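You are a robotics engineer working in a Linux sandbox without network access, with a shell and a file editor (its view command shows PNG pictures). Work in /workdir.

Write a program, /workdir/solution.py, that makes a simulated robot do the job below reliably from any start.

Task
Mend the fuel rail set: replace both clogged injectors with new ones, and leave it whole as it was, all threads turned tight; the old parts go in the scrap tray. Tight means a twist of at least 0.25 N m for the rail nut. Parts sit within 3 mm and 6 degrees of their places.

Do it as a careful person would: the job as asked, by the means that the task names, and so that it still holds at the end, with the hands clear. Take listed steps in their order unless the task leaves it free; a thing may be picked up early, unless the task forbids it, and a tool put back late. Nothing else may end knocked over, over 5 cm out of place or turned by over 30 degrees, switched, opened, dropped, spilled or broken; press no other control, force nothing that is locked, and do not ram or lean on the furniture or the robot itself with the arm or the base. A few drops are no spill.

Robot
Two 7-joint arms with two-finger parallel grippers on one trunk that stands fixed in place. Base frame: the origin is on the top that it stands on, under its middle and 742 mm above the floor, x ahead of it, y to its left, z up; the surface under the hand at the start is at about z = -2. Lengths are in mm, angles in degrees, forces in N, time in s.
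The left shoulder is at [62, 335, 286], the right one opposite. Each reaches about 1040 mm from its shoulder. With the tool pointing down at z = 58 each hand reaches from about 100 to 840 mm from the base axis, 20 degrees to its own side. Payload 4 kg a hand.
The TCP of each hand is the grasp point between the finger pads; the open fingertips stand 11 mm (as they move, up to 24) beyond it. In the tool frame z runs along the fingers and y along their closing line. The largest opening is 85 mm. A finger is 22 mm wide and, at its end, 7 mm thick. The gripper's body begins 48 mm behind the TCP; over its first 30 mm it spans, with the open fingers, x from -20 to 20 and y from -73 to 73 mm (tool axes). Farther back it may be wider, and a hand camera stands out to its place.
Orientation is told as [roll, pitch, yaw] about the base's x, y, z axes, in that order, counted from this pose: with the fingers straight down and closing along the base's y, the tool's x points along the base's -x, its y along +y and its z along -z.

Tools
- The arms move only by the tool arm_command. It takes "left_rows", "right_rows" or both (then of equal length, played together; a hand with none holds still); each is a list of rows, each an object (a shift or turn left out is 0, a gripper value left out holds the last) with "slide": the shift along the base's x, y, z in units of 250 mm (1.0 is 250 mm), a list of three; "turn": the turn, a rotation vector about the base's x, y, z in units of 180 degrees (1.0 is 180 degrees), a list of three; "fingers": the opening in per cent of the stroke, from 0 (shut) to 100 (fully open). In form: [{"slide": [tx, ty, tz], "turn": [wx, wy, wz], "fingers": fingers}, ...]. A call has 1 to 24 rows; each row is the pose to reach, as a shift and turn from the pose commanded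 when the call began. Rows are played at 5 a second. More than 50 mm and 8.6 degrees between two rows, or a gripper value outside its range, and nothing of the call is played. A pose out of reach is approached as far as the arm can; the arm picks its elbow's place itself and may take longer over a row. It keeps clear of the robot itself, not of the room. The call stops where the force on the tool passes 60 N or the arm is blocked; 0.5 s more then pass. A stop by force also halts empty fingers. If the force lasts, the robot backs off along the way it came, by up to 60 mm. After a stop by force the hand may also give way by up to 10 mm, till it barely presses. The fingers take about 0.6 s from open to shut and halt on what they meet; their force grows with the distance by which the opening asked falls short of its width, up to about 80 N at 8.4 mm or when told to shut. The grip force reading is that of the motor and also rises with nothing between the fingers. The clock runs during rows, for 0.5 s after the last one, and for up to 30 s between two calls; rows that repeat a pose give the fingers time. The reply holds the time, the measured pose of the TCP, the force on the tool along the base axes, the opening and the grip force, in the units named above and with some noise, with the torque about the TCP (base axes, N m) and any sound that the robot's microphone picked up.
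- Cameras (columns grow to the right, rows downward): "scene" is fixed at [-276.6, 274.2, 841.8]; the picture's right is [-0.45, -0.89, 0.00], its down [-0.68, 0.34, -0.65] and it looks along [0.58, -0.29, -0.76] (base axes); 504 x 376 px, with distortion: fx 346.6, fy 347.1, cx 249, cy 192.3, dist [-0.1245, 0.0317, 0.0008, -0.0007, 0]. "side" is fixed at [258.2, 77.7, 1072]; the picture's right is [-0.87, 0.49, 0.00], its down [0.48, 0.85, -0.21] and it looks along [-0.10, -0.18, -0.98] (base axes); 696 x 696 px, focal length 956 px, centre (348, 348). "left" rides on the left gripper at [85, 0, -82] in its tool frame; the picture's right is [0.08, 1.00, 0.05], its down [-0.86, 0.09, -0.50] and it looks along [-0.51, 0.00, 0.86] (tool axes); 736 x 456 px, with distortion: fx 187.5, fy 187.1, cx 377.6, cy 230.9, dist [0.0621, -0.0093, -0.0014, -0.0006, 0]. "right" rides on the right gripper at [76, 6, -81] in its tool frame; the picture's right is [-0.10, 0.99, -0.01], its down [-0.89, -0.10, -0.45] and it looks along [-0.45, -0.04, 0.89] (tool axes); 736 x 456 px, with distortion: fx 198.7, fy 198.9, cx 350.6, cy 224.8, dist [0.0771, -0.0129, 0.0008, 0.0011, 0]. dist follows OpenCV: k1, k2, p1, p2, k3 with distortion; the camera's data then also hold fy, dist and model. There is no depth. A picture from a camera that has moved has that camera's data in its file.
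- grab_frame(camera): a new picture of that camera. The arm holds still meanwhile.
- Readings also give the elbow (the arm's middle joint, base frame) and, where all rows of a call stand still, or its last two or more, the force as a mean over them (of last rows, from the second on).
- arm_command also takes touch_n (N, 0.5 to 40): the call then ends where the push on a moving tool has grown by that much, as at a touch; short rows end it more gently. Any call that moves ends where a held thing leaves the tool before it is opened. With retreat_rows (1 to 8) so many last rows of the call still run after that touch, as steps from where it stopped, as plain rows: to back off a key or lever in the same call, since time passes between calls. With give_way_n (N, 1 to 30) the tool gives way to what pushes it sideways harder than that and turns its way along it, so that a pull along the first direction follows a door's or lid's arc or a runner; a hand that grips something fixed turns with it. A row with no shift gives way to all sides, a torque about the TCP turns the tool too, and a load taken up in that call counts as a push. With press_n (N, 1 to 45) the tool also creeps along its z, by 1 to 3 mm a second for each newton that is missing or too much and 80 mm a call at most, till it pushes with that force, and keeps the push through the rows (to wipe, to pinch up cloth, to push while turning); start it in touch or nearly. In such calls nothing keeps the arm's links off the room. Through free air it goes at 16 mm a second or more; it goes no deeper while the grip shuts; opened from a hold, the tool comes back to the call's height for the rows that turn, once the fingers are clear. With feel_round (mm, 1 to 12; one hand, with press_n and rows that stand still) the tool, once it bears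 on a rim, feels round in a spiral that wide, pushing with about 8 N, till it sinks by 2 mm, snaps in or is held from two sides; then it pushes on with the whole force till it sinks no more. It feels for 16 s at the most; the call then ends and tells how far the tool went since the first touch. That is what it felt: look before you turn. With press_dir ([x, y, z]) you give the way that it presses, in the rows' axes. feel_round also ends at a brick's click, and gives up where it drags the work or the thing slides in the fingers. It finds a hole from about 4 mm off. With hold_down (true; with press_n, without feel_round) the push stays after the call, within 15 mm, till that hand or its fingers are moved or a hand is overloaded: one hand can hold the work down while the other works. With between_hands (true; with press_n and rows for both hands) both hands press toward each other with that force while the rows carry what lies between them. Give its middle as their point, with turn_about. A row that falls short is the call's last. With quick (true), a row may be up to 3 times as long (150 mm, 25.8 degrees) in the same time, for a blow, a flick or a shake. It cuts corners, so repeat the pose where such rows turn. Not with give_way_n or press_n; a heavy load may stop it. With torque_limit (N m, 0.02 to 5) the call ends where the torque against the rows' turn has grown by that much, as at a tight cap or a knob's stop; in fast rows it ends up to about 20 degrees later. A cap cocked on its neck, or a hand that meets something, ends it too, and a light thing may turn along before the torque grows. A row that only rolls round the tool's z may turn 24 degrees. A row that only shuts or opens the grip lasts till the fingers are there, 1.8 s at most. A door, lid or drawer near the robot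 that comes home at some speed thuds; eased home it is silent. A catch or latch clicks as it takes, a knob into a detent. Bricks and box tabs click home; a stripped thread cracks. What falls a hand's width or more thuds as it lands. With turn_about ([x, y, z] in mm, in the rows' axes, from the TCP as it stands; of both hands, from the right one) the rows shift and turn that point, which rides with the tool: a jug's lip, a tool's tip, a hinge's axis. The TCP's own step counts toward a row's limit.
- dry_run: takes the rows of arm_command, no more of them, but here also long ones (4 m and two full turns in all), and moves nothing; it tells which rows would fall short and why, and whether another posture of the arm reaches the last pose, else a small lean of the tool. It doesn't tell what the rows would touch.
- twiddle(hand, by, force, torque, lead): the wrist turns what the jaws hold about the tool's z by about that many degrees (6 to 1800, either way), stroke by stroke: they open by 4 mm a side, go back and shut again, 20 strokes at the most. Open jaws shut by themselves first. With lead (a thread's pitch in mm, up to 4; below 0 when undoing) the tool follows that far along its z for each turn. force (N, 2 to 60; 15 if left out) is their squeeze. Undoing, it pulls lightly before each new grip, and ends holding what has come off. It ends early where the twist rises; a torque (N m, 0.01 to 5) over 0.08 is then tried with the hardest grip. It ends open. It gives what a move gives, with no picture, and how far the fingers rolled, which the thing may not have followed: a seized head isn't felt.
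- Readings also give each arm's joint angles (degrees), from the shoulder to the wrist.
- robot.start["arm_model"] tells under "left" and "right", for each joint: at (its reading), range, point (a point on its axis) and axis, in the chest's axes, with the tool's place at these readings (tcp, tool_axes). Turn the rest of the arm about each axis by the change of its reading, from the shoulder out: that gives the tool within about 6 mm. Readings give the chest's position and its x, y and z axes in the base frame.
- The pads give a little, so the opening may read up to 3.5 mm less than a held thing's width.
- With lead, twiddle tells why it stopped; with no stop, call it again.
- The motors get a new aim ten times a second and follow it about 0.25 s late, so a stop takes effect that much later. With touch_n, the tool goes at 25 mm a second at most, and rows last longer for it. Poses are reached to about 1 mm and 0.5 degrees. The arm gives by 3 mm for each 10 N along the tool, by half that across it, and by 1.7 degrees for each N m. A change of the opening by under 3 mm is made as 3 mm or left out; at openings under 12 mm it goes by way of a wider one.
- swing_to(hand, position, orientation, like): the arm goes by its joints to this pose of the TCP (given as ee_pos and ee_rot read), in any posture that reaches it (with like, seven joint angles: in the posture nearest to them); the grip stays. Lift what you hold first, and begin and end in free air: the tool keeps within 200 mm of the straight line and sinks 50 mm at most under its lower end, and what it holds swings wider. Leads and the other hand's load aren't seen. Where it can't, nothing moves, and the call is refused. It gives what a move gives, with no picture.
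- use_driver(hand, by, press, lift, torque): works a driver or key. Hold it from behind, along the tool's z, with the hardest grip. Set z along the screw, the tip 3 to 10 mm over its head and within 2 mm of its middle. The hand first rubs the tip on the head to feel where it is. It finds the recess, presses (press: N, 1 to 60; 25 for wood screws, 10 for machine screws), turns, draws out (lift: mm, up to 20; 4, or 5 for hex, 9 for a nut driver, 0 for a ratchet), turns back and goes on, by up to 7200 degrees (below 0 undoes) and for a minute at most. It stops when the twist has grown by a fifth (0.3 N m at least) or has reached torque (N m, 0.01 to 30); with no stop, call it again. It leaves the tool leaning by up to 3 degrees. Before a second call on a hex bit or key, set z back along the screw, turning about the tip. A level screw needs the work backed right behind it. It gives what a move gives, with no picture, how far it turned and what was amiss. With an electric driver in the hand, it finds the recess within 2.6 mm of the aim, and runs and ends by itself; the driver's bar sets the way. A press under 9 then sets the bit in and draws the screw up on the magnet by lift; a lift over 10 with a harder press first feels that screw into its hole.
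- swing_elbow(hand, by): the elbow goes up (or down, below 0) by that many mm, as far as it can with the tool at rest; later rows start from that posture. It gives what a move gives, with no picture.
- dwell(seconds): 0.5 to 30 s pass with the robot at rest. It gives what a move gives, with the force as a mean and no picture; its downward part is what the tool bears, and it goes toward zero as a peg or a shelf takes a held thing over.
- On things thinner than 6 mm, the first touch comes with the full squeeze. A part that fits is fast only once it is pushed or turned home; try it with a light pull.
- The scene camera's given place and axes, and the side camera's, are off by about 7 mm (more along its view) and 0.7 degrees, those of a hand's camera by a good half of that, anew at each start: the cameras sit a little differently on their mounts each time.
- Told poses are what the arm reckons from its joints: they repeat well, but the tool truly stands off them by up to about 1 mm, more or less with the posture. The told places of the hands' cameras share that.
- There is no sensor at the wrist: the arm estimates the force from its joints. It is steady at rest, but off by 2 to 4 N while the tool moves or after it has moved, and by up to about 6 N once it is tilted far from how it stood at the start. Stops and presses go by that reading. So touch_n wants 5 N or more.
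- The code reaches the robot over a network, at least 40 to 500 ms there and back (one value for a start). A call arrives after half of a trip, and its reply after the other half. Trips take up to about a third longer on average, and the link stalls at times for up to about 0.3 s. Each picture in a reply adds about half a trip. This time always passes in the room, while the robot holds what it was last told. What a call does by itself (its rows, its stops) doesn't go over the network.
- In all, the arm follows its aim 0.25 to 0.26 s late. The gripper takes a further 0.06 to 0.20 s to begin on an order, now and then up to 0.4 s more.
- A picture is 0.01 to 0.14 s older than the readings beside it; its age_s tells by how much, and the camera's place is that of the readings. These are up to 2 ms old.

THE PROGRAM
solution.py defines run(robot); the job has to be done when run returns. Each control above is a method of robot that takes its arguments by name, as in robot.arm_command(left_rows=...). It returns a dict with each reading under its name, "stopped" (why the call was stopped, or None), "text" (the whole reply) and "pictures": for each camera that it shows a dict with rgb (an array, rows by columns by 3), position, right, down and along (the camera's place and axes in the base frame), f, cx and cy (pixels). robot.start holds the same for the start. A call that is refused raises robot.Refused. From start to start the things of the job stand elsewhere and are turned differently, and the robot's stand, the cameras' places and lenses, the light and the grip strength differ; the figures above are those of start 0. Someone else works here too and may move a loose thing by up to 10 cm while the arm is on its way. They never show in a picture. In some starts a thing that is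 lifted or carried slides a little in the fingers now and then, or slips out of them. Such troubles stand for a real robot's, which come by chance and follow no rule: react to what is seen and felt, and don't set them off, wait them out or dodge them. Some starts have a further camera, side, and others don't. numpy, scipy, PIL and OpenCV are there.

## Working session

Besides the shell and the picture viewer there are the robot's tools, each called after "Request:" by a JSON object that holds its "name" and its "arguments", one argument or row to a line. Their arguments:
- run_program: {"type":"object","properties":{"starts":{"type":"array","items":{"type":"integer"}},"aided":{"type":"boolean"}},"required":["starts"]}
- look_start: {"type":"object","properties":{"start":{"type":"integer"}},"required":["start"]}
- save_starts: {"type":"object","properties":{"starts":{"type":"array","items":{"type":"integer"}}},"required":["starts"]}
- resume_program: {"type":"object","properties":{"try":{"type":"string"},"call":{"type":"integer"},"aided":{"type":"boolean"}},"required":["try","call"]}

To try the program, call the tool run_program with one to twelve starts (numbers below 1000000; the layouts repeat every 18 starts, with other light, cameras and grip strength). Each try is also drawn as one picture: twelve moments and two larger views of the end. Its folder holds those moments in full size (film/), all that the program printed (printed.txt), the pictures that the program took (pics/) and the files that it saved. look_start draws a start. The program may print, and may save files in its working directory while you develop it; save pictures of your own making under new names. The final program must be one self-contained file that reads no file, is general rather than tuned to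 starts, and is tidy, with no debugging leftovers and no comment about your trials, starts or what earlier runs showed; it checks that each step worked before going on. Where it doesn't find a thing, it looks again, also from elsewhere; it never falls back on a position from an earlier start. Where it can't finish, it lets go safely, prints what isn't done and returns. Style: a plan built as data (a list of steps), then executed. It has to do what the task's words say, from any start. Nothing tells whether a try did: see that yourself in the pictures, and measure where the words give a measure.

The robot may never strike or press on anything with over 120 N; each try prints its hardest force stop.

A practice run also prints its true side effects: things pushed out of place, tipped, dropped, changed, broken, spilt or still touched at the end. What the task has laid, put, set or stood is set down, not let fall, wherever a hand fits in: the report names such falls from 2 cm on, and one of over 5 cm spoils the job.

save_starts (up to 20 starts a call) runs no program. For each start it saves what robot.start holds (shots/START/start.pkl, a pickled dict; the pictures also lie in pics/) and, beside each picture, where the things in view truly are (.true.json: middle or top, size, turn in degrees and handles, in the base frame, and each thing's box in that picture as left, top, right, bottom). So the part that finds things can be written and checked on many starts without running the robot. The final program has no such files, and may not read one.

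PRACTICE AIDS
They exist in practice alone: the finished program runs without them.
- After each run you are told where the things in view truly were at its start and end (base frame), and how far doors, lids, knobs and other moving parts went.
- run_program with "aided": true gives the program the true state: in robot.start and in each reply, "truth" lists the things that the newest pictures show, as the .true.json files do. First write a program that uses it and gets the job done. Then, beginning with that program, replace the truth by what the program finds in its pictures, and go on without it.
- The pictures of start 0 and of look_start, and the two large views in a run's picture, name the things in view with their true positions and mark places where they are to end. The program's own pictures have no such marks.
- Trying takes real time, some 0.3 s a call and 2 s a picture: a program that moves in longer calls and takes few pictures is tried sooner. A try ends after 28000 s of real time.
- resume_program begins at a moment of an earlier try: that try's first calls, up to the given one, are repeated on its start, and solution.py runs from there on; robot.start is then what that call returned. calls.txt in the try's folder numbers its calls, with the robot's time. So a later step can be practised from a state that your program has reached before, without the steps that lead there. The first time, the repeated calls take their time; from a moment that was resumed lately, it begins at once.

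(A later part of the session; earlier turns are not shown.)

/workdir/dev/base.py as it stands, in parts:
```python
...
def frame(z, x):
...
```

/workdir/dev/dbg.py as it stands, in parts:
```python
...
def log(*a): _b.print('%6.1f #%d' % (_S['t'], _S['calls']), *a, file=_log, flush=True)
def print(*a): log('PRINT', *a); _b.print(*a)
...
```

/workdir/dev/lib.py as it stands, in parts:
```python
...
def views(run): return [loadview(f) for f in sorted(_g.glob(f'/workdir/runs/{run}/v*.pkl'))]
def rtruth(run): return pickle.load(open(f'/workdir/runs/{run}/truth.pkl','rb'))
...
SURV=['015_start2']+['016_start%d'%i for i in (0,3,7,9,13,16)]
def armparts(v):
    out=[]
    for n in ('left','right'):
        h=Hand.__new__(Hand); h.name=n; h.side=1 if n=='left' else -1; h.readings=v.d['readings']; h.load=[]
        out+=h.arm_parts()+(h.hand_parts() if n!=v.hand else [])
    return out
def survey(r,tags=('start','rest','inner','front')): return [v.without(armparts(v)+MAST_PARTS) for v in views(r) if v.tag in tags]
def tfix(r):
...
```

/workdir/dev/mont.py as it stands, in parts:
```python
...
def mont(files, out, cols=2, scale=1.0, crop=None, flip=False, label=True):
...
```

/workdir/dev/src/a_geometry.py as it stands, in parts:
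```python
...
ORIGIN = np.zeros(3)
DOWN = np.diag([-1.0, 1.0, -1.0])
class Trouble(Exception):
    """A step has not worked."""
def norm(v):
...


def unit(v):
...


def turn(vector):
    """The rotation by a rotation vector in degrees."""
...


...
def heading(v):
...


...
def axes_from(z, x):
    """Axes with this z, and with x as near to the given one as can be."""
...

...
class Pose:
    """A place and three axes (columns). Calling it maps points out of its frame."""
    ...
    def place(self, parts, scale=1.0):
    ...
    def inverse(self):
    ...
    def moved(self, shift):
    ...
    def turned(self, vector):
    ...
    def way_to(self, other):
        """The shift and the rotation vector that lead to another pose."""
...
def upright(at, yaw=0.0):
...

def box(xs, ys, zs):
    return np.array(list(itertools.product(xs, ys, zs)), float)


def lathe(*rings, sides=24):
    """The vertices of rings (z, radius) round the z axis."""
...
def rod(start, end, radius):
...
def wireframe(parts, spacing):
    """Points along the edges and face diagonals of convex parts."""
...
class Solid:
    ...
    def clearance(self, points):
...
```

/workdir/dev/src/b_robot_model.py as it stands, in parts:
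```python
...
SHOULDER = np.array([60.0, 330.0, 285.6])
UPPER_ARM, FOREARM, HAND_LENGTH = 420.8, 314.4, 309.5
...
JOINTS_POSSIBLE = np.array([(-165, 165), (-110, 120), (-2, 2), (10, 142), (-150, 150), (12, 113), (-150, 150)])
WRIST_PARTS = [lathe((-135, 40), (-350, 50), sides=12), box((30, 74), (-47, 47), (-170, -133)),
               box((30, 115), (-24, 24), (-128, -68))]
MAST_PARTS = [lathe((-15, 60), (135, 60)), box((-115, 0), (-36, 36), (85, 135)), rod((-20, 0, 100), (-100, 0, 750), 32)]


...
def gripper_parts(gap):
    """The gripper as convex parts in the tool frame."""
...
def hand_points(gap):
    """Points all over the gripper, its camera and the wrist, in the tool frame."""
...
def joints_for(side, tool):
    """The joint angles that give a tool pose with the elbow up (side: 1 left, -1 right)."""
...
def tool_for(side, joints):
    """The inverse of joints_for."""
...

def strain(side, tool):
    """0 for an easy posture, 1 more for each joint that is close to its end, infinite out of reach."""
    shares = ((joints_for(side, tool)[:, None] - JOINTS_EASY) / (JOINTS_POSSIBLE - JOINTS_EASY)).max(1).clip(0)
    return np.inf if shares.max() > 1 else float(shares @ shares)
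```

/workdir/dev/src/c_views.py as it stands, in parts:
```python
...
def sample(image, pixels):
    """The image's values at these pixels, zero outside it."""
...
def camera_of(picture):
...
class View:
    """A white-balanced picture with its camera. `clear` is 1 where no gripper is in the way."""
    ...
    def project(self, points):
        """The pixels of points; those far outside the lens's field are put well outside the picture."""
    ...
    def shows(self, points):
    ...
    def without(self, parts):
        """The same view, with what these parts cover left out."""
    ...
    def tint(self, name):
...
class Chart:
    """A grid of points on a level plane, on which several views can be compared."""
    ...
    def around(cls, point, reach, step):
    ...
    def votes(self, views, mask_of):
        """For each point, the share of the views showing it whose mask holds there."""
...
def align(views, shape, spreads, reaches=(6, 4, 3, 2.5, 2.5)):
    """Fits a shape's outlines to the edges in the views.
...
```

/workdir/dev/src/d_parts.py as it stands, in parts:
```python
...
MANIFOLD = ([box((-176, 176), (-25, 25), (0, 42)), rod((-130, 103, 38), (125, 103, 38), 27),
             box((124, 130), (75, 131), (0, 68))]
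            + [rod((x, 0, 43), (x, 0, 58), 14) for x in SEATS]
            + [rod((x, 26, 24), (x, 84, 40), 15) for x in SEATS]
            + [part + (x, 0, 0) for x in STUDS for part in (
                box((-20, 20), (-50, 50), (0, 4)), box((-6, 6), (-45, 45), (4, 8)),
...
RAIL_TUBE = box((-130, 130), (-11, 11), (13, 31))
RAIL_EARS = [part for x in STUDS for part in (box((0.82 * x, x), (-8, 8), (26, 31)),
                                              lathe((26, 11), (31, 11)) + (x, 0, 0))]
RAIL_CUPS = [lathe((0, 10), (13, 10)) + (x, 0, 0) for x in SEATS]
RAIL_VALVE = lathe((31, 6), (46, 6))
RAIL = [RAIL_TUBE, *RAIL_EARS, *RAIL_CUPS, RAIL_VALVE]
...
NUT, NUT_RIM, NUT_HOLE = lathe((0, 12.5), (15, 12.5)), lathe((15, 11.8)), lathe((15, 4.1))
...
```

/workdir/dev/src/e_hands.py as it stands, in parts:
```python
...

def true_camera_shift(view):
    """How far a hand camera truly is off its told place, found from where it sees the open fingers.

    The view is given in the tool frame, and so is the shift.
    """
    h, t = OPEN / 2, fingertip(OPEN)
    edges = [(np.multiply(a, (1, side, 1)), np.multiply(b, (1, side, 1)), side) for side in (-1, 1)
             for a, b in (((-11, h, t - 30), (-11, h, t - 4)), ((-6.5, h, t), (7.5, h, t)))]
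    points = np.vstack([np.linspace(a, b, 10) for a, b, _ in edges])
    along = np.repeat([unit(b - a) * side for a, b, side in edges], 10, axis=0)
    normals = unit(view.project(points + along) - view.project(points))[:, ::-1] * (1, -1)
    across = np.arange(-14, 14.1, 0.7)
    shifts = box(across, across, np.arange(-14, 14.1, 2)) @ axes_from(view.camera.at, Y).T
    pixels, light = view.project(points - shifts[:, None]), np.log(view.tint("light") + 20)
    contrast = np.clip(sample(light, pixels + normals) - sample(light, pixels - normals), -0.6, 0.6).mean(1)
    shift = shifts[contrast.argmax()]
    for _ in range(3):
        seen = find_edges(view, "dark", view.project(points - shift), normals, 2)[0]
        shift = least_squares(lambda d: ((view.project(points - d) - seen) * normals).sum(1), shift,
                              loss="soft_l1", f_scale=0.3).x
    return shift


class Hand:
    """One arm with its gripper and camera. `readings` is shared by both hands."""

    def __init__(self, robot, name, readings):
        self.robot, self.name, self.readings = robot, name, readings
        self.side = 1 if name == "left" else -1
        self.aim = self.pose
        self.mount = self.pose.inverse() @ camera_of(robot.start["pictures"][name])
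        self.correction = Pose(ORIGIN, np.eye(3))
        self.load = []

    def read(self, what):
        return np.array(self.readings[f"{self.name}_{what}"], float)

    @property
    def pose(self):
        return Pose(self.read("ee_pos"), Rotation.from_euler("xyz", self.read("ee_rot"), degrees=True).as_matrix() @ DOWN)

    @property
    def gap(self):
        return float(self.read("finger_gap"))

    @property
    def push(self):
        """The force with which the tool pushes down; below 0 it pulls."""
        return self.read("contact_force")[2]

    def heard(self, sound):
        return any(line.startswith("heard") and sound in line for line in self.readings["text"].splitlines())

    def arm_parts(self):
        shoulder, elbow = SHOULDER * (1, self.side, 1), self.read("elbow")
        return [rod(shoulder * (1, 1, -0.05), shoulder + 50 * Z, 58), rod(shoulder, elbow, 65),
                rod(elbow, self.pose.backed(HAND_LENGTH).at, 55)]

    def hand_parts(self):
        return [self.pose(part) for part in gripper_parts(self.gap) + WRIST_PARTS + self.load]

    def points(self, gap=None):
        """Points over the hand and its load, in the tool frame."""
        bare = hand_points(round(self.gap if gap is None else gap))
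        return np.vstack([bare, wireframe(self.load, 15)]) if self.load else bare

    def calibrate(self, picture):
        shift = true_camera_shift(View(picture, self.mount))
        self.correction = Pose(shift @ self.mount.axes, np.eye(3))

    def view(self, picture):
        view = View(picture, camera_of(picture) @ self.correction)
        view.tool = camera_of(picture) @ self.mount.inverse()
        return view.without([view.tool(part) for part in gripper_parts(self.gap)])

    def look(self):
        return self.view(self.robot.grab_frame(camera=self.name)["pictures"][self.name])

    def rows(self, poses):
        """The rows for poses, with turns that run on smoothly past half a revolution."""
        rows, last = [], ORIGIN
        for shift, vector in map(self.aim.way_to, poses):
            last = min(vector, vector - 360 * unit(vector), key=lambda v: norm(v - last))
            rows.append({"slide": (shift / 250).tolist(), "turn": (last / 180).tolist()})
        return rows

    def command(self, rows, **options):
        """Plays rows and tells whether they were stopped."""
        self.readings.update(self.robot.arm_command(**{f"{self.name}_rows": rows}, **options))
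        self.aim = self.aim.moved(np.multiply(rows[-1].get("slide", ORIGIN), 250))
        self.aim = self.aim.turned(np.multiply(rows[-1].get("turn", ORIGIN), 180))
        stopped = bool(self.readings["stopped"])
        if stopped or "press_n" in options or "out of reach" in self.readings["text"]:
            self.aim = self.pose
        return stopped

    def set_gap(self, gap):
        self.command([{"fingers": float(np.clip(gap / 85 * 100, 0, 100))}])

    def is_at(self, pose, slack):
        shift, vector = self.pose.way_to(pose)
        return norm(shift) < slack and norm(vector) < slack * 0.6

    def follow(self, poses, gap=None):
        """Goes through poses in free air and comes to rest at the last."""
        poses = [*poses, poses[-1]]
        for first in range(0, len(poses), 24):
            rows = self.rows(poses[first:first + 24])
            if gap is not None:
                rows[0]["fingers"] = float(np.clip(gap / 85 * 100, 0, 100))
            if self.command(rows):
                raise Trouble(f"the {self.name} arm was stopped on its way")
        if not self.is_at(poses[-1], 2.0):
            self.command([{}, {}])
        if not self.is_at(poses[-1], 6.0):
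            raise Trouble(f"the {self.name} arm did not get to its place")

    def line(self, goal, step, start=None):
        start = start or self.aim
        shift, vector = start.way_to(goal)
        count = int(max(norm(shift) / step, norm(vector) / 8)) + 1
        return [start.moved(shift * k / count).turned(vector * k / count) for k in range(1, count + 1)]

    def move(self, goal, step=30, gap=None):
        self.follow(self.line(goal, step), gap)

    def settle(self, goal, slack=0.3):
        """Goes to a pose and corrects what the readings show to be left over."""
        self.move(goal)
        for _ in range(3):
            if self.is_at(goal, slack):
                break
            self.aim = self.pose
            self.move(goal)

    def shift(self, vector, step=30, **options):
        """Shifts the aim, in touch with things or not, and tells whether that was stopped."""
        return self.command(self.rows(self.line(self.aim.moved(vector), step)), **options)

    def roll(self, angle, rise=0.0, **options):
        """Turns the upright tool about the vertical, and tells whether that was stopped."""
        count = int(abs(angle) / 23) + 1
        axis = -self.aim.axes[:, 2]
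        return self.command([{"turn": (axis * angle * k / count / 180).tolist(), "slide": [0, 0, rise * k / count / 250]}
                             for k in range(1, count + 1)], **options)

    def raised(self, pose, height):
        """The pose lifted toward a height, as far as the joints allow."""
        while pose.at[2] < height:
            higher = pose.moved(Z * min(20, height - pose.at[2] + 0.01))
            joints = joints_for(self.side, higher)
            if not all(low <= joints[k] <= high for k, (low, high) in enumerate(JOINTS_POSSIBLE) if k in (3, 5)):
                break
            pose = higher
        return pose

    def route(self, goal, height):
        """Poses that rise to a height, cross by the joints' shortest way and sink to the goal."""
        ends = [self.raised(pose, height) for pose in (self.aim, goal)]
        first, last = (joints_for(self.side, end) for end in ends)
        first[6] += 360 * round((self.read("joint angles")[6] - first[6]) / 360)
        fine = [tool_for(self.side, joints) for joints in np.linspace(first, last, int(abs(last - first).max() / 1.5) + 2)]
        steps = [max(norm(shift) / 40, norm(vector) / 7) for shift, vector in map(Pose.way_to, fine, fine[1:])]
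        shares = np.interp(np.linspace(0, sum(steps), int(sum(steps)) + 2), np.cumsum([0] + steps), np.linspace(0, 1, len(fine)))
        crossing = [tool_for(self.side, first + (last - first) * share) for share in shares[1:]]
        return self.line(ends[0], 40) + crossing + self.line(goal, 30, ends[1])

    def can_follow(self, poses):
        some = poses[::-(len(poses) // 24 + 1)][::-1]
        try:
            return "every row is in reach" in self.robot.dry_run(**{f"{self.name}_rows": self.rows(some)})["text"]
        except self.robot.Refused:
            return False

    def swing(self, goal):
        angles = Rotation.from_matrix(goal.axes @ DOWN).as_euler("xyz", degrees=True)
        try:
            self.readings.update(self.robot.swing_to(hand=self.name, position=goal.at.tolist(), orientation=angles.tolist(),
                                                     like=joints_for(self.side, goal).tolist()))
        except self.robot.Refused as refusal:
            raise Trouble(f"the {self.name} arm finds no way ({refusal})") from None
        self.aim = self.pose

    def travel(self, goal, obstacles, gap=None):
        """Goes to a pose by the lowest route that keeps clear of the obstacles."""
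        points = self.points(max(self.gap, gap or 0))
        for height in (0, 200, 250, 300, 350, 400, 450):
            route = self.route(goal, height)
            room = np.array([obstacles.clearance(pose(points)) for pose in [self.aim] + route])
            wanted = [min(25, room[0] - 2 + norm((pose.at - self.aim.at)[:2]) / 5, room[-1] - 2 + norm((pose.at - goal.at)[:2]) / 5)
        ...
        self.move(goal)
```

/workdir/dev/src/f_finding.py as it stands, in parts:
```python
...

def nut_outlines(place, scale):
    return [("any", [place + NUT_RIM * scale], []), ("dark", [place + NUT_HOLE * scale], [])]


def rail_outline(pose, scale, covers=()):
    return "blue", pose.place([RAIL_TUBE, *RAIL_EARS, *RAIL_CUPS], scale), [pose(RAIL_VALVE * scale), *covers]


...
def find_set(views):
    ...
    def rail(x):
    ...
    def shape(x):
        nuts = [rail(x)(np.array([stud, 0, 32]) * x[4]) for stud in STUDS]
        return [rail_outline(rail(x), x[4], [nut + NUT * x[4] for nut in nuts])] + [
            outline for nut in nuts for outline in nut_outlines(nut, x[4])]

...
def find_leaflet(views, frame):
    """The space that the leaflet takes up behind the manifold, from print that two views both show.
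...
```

```bash
cd /workdir/dev && python3 - <<'EOF'
p='src/a_geometry.py'; s=open(p).read()
s=s.replace('''def box(xs, ys, zs):''','''def from_above(at, facing):
    """The pose of a tool that points down, with its camera toward this heading."""
    return Pose(np.asarray(at, float), axes_from(-Z, turn(Z * facing) @ X))


def box(xs, ys, zs):''')
open(p,'w').write(s)

p='src/b_robot_model.py'; s=open(p).read()
s=s.replace('''def strain(side, tool):''','''def elbow_for(side, tool):
    joints = joints_for(side, tool)
    return SHOULDER * (1, side, 1) + turn(Z * -side * joints[0]) @ turn(Y * joints[1]) @ (UPPER_ARM * Z)


def strain(side, tool):''')
s=s.replace('''MAST_PARTS = [lathe((-15, 60), (135, 60)), box((-115, 0), (-36, 36), (85, 135)), rod((-20, 0, 100), (-100, 0, 750), 32)]
''','''STAND_PARTS = ([lathe((-15, 60), (135, 60)), box((-115, 0), (-36, 36), (85, 135)), rod((-20, 0, 100), (-100, 0, 750), 32)]
               + [part + SHOULDER * (1, side, 0) for side in (-1, 1)
                  for part in (box((-52, 52), (-52, 52), (-15, 6)), lathe((0, 48), (200, 48), (250, 58), (335, 58)))])
''')
open(p,'w').write(s)

p='src/e_hands.py'; s=open(p).read()
a=s.index('class Hand:')
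s=s[:a]+'''class Hand:
    """One arm with its gripper and camera. `readings` is shared by both hands."""

    def __init__(self, robot, name, readings):
        self.robot, self.name, self.readings = robot, name, readings
        self.side = 1 if name == "left" else -1
        self.rest = from_above((280, 480 * self.side, 380), 90 * self.side)
        self.aim = self.pose
        self.mount = self.pose.inverse() @ camera_of(robot.start["pictures"][name])
        self.correction = upright(true_camera_shift(View(robot.start["pictures"][name], self.mount)) @ self.mount.axes)
        self.held, self.grip, self.held_gap = None, None, 0.0

    def read(self, what):
        return np.array(self.readings[f"{self.name}_{what}"], float)

    @property
    def pose(self):
        return Pose(self.read("ee_pos"), Rotation.from_euler("xyz", self.read("ee_rot"), degrees=True).as_matrix() @ DOWN)

    @property
    def gap(self):
        return float(self.read("finger_gap"))

    @property
    def push(self):
        """The force with which the tool pushes down; below 0 it pulls."""
        return self.read("contact_force")[2]

    @property
    def load(self):
        """The parts of what is held, in the tool frame."""
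        return self.held.parts(self.grip) if self.held else []

    def heard(self, sound):
        return any(line.startswith("heard") and sound in line for line in self.readings["text"].splitlines())

    def arm_parts(self, tool=None):
        """The arm's links as they stand, or as they would with the tool at a pose."""
        elbow = elbow_for(self.side, tool) if tool else self.read("elbow")
        return [rod(SHOULDER * (1, self.side, 1), elbow, 62), rod(elbow, (tool or self.pose).backed(HAND_LENGTH).at, 55)]

    def parts(self, tool=None):
        return self.arm_parts(tool) + (tool or self.pose).place(gripper_parts(self.gap) + WRIST_PARTS + self.load)

    def gauge(self, obstacles, gap=None):
        """A function that tells how much room the arm and its load would have with the tool at a pose."""
        points = hand_points(round(gap or self.gap))
        points = np.vstack([points, wireframe(self.load, 15)]) if self.held else points

        def room(tool):
            forearm = np.linspace(elbow_for(self.side, tool), tool.backed(HAND_LENGTH).at, 8)
            return min(obstacles.clearance(tool(points)), obstacles.clearance(forearm) - 50)

        return room

    def view(self, picture):
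        view = View(picture, camera_of(picture) @ self.correction)
        view.tool = camera_of(picture) @ self.mount.inverse()
        return view.without(view.tool.place(gripper_parts(self.gap)))

    def look(self):
        return self.view(self.robot.grab_frame(camera=self.name)["pictures"][self.name])

    def take(self, thing):
        self.held, self.grip, self.held_gap = thing, self.pose.inverse() @ thing.pose, self.gap

    def leave(self):
        """Notes that the held thing stays where it is now."""
        thing, self.held = self.held, None
        thing.pose = self.pose @ self.grip
        return thing

    def rows(self, poses):
        """The rows for poses, with turns that run on smoothly past half a revolution."""
        rows, last = [], ORIGIN
        for shift, vector in map(self.aim.way_to, poses):
            last = min(vector, vector - 360 * unit(vector), key=lambda v: norm(v - last))
            rows.append({"slide": (shift / 250).tolist(), "turn": (last / 180).tolist()})
        return rows

    def command(self, rows, **options):
        """Plays rows and tells whether they were stopped."""
        self.readings.update(self.robot.arm_command(**{f"{self.name}_rows": rows}, **options))
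        self.aim = self.aim.moved(np.multiply(rows[-1].get("slide", ORIGIN), 250))
        self.aim = self.aim.turned(np.multiply(rows[-1].get("turn", ORIGIN), 180))
        stopped = bool(self.readings["stopped"])
        if stopped or "out of reach" in self.readings["text"]:
            self.aim = self.pose
        if self.held and self.gap < self.held_gap / 2:
            raise Slip(self, self.leave())
        return stopped

    def set_gap(self, gap):
        self.command([{"fingers": float(np.clip(gap / 85 * 100, 0, 100))}])

    def is_at(self, pose, slack):
        shift, vector = self.pose.way_to(pose)
        return norm(shift) < slack and norm(vector) < slack * 0.6

    def follow(self, poses, gap=None):
        """Goes through poses in free air and comes to rest at the last."""
        poses = [*poses, poses[-1]]
        for first in range(0, len(poses), 24):
            rows = self.rows(poses[first:first + 24])
            if gap is not None:
                rows[0]["fingers"] = float(np.clip(gap / 85 * 100, 0, 100))
            if self.command(rows):
                raise Trouble(f"the {self.name} arm was stopped on its way")
        if not self.is_at(poses[-1], 2.0):
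            self.command([{}, {}])
        if not self.is_at(poses[-1], 8.0):
            raise Trouble(f"the {self.name} arm did not get to its place")

    def line(self, goal, step, start=None):
        start = start or self.aim
        shift, vector = start.way_to(goal)
        count = int(max(norm(shift) / step, norm(vector) / 8)) + 1
        return [start.moved(shift * k / count).turned(vector * k / count) for k in range(1, count + 1)]

    def move(self, goal, step=30, gap=None):
        self.follow(self.line(goal, step), gap)

    def settle(self, goal, slack=0.5):
        """Goes to a pose and corrects what the readings show to be left over."""
        for _ in range(4):
            if self.is_at(goal, slack):
                break
            self.aim = self.pose
            self.move(goal)

    def shift(self, vector, step=30, **options):
        """Shifts the aim, in touch with things or not, and tells whether that was stopped."""
        return self.command(self.rows(self.line(self.aim.moved(vector), step)), **options)

    def feel(self, vector):
        """Shifts slowly and tells whether that ended at a touch."""
        return self.shift(vector, max(2.0, norm(vector) / 23), touch_n=6)

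    def is_held_down(self):
        """Tells by a light pull whether what the fingers grip is fast."""
        height = self.pose.at[2]
        self.shift(4 * Z)
        rise = self.pose.at[2] - height
        self.shift(-4 * Z)
        return rise < 2.5

    def roll(self, angle, rise=0.0, step=23, **options):
        """Turns the upright tool about the vertical, and tells whether that was stopped."""
        count = int(abs(angle) / step) + 1
        axis = -self.aim.axes[:, 2]
        return self.command([{"turn": (axis * angle * k / count / 180).tolist(), "slide": [0, 0, rise * k / count / 250]}
                             for k in range(1, count + 1)], **options)

    def can_bend_to(self, pose):
        joints = joints_for(self.side, pose)
        return all(JOINTS_POSSIBLE[k, 0] <= joints[k] <= JOINTS_POSSIBLE[k, 1] for k in (3, 5))

    def raised(self, pose, height):
        """The pose lifted toward a height, as far as the joints allow."""
        while pose.at[2] < height and self.can_bend_to(pose.moved(20 * Z)):
            pose = pose.moved(20 * Z)
        return pose

    def drawn_clear(self, pose, room):
        """The pose drawn back until it has room round it, as far as the joints allow."""
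        best, most = pose, room(pose)
        for backed in map(pose.backed, range(15, 160, 15)):
            if most >= FREE_ROOM or not self.can_bend_to(backed):
                break
            best, most = max((best, most), (backed, room(backed)), key=lambda pair: pair[1])
        return best

    def route(self, start, goal, height):
        """Poses that rise to a height, cross by the joints' shortest way and sink to the goal."""
        ends = [self.raised(pose, height) for pose in (start, goal)]
        first, last = (joints_for(self.side, end) for end in ends)
        first[6] += 360 * round((self.read("joint angles")[6] - first[6]) / 360)
        fine = [tool_for(self.side, joints) for joints in np.linspace(first, last, int(abs(last - first).max() / 1.5) + 2)]
        steps = [max(norm(shift) / 40, norm(vector) / 7) for shift, vector in map(Pose.way_to, fine, fine[1:])]
        shares = np.interp(np.linspace(0, sum(steps), int(sum(steps)) + 2), np.cumsum([0] + steps), np.linspace(0, 1, len(fine)))
        crossing = [tool_for(self.side, first + (last - first) * share) for share in shares[1:]]
        return self.line(ends[0], 40, start) + crossing + self.line(goal, 30, ends[1])

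    def can_follow(self, poses):
        some = poses[::-(len(poses) // 24 + 1)][::-1]
        try:
            return "every row is in reach" in self.robot.dry_run(**{f"{self.name}_rows": self.rows(some)})["text"]
        except self.robot.Refused:
            return False

    def swing(self, goal):
        angles = Rotation.from_matrix(goal.axes @ DOWN).as_euler("xyz", degrees=True)
        self.readings.update(self.robot.swing_to(hand=self.name, position=goal.at.tolist(), orientation=angles.tolist(),
                                                 like=joints_for(self.side, goal).tolist()))
        self.aim = self.pose

    def travel(self, goal, obstacles, gap=None):
        """Goes to a pose by the lowest route that keeps clear of the obstacles, and arrives with this opening."""
        room = self.gauge(obstacles, max(self.gap, gap or 0))
        way_in = self.drawn_clear(goal, room)
        for detour in (from_above((330, 150 * self.side, 420), 0), None):
            way_out = self.drawn_clear(self.aim, room)
            needed = min(FREE_ROOM, room(way_out), room(way_in)) - 3
            lead, tail = self.line(way_out, 30), self.line(goal, 25, way_in)
            for height in (0, 150, 200, 250, 300, 350, 400, 450):
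                route = self.route(way_out, way_in, height)
                if all(room(pose) >= needed for pose in route) and self.can_follow(lead + route + tail):
                    if gap and len(lead) > 1:
                        self.follow(lead)
                        lead = []
                    return self.follow(lead + route + tail, gap)
            if detour:
                self.move(way_out)
                self.move(self.raised(way_out, 420))
                self.swing(detour)
        raise Trouble(f"the {self.name} arm finds no way to its place")
'''
s=s.replace('''def true_camera_shift(view):''','''FREE_ROOM = 25.0


class Slip(Trouble):
    """A thing has slipped out of a hand."""

    def __init__(self, hand, thing):
        super().__init__(f"the {thing.name} slipped out of the {hand.name} hand")
        self.thing = thing


def true_camera_shift(view):''')
open(p,'w').write(s)

p='src/f_finding.py'; s=open(p).read()
s=s.replace('''def nut_outlines(place, scale):
    return [("any", [place + NUT_RIM * scale], []), ("dark", [place + NUT_HOLE * scale], [])]
''','''def nut_outlines(pose, scale):
    return [("any", [pose(NUT_RIM * scale)], []), ("dark", [pose(NUT_HOLE * scale)], [])]


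def nut_places(views, near, reach, scale):
    """Upright poses round a point at which the views show a nut's rim and hole, the likeliest first."""
    chart = Chart.around(near, reach, 1.0)
    a = np.arange(16) * np.pi / 8
    outward = np.column_stack([np.cos(a), np.sin(a)])
    score, count = 0.0, 0.5
    for view in views:
        pixels = view.project(chart.points + NUT_RIM[0, 2] * scale * Z)
        light, seen = np.log(sample(view.tint("light"), pixels) + 10), sample(view.clear, pixels)

        def ring(image, radius):
            return np.array([np.roll(image, -step, (0, 1)) for step in np.round(outward * radius * scale).astype(int)])

        face = ring(light, 8)
        rim = np.minimum(abs(ring(light, 10) - ring(light, 14)), 0.5).mean(0)
        hole = np.minimum(np.median(face, axis=0) - ring(light, 2.5).mean(0), 0.6)
        whole = ring(seen, 14).min(0) > 0.99
        score, count = score + whole * (rim + hole - 2 * face.std(0)), count + whole
    score = np.float32(score / count)
    peaks = (score == cv2.dilate(score, np.ones((15, 15)))) & (score > 0.1)
    return [upright(place) for place in chart.points[peaks][np.argsort(-score[peaks])]]


def fit_nut(views, pose, scale):
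    """Refines the place of an upright nut; also tells how well it then matches, from 0 to 1."""
    x, shares = align(views, lambda x: nut_outlines(pose.moved(x), scale), (2, 2, 2), (4, 3, 2.5, 2.5))
    return pose.moved(x), shares.mean()
''')
s=s.replace('''def rail_outline(pose, scale, covers=()):
    return "blue", pose.place([RAIL_TUBE, *RAIL_EARS, *RAIL_CUPS], scale), [pose(RAIL_VALVE * scale), *covers]
''','''def rail_outlines(pose, scale, covers=()):
    return [("blue", pose.place([RAIL_TUBE, *RAIL_EARS, *RAIL_CUPS], scale), [pose(RAIL_VALVE * scale), *covers])]
''')
s=s.replace('''        return [rail_outline(rail(x), x[4], [nut + NUT * x[4] for nut in nuts])] + [
            outline for nut in nuts for outline in nut_outlines(nut, x[4])]''','''        return rail_outlines(rail(x), x[4], [nut + NUT * x[4] for nut in nuts]) + [
            outline for nut in nuts for outline in nut_outlines(upright(nut), x[4])]''')
s+='''

def plain_table(views, chart):
    """Which points of a chart the views show as bare table: even, and of the colour that most of it has."""
    def plain(view):
        logs = np.log(cv2.GaussianBlur(view.rgb, (0, 0), 1.5) + 10)
        hues = logs - logs.mean(2, keepdims=True)
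        pixels = view.project(chart.points[view.shows(chart.points)]).astype(int)
        usual = np.median(hues[pixels[:, 1], pixels[:, 0]], axis=0) if len(pixels) else ORIGIN
        even = cv2.morphologyEx(logs.mean(2), cv2.MORPH_GRADIENT, np.ones((5, 5))) < 0.15
        return (even & (norm(hues - usual) < 0.08)) & view.clear

    return chart.votes(views, plain) > 0.6
'''
open(p,'w').write(s)
s=open('lib.py').read()
s=s.replace("h.load=[]","h.held=None").replace("h.arm_parts()+(h.hand_parts() if n!=v.hand else [])","h.parts() if n!=v.hand else h.arm_parts()").replace('MAST_PARTS','STAND_PARTS')
open('lib.py','w').write(s)
EOF
cat > t5.py <<'EOF'
from lib import *
import time
ims=[]
for r in SURV:
    F,s=tfix(r); V=survey(r); L=find_leaflet(V,F); W=[v.without([L]+F.place(MANIFOLD,s)+(F@upright(100*s*Z)).place(RAIL,s)) for v in V]
    c=Chart((-80,760),(-700,700),F.at[2],3); m=plain_table(W,c)
    tot=sum(np.dstack([sample(v.rgb[...,k]*v.clear,v.project(c.points)) for k in (2,1,0)]) for v in W)/np.maximum(sum(sample(v.clear,v.project(c.points)) for v in W),1)[...,None]
    im=np.uint8(tot.clip(0,255)); im[~m,0]=0; ims.append(np.ascontiguousarray(im[::-1,::-1]))
    A=views(r)
    for t in rtruth(r):
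        if t['name']=='rail nut':
            B=[v for v in A if v.tag==('rail nut',t['centre'])]; c0=np.array(t['centre'])-7.5*s*Z; t0=time.time()
            P=nut_places(B,c0+(3,-2,2),40,s); print(r,len(B),[((p.at-c0).round(1),round(q,2)) for p,q in (fit_nut(B,p,s) for p in P[:3])],'%.2f'%(time.time()-t0))
mont(ims,'../v/a.jpg',3)
EOF
python3 t5.py
```

```text
015_start2 3 [(array([0.7, 0. , 0.2]), np.float64(0.83))] 0.05
015_start2 3 [(array([-0.5, -0.1, -0.7]), np.float64(0.83))] 0.04
016_start0 3 [(array([-0.4,  0.3, -0.5]), np.float64(0.98))] 0.03
016_start0 3 [(array([ 0.2, -0.8,  1. ]), np.float64(0.82))] 0.03
016_start3 3 [(array([ 0.3,  0.2, -0.2]), np.float64(0.9)), (array([-24.3, -32.7,   7.3]), np.float64(0.21))] 0.05
016_start3 3 [(array([-0.1,  0.1,  0.5]), np.float64(0.8))] 0.03
016_start7 3 [(array([ 0.1,  0.9, -1.4]), np.float64(0.86))] 0.03
016_start7 3 [(array([0.1, 0.5, 0. ]), np.float64(0.86)), (array([  1.1, -20.5,   0.5]), np.float64(0.17))] 0.04
016_start9 3 [(array([ 0.3, -0.4, -0.6]), np.float64(0.88))] 0.03
016_start9 3 [(array([-0.1,  0.1, -0.1]), np.float64(0.91))] 0.03
016_start13 3 [(array([-0.5, -0.7,  0.8]), np.float64(0.95))] 0.03
016_start13 3 [(array([ 0.3, -0.2, -0.3]), np.float64(0.82))] 0.03
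016_start16 3 [(array([-0.2, -0.3,  1.2]), np.float64(0.91))] 0.03
016_start16 3 [(array([-0.4, -0.6,  0.8]), np.float64(0.86)), (array([-24.1,  -0.6,   2.3]), np.float64(0.12))] 0.05
```

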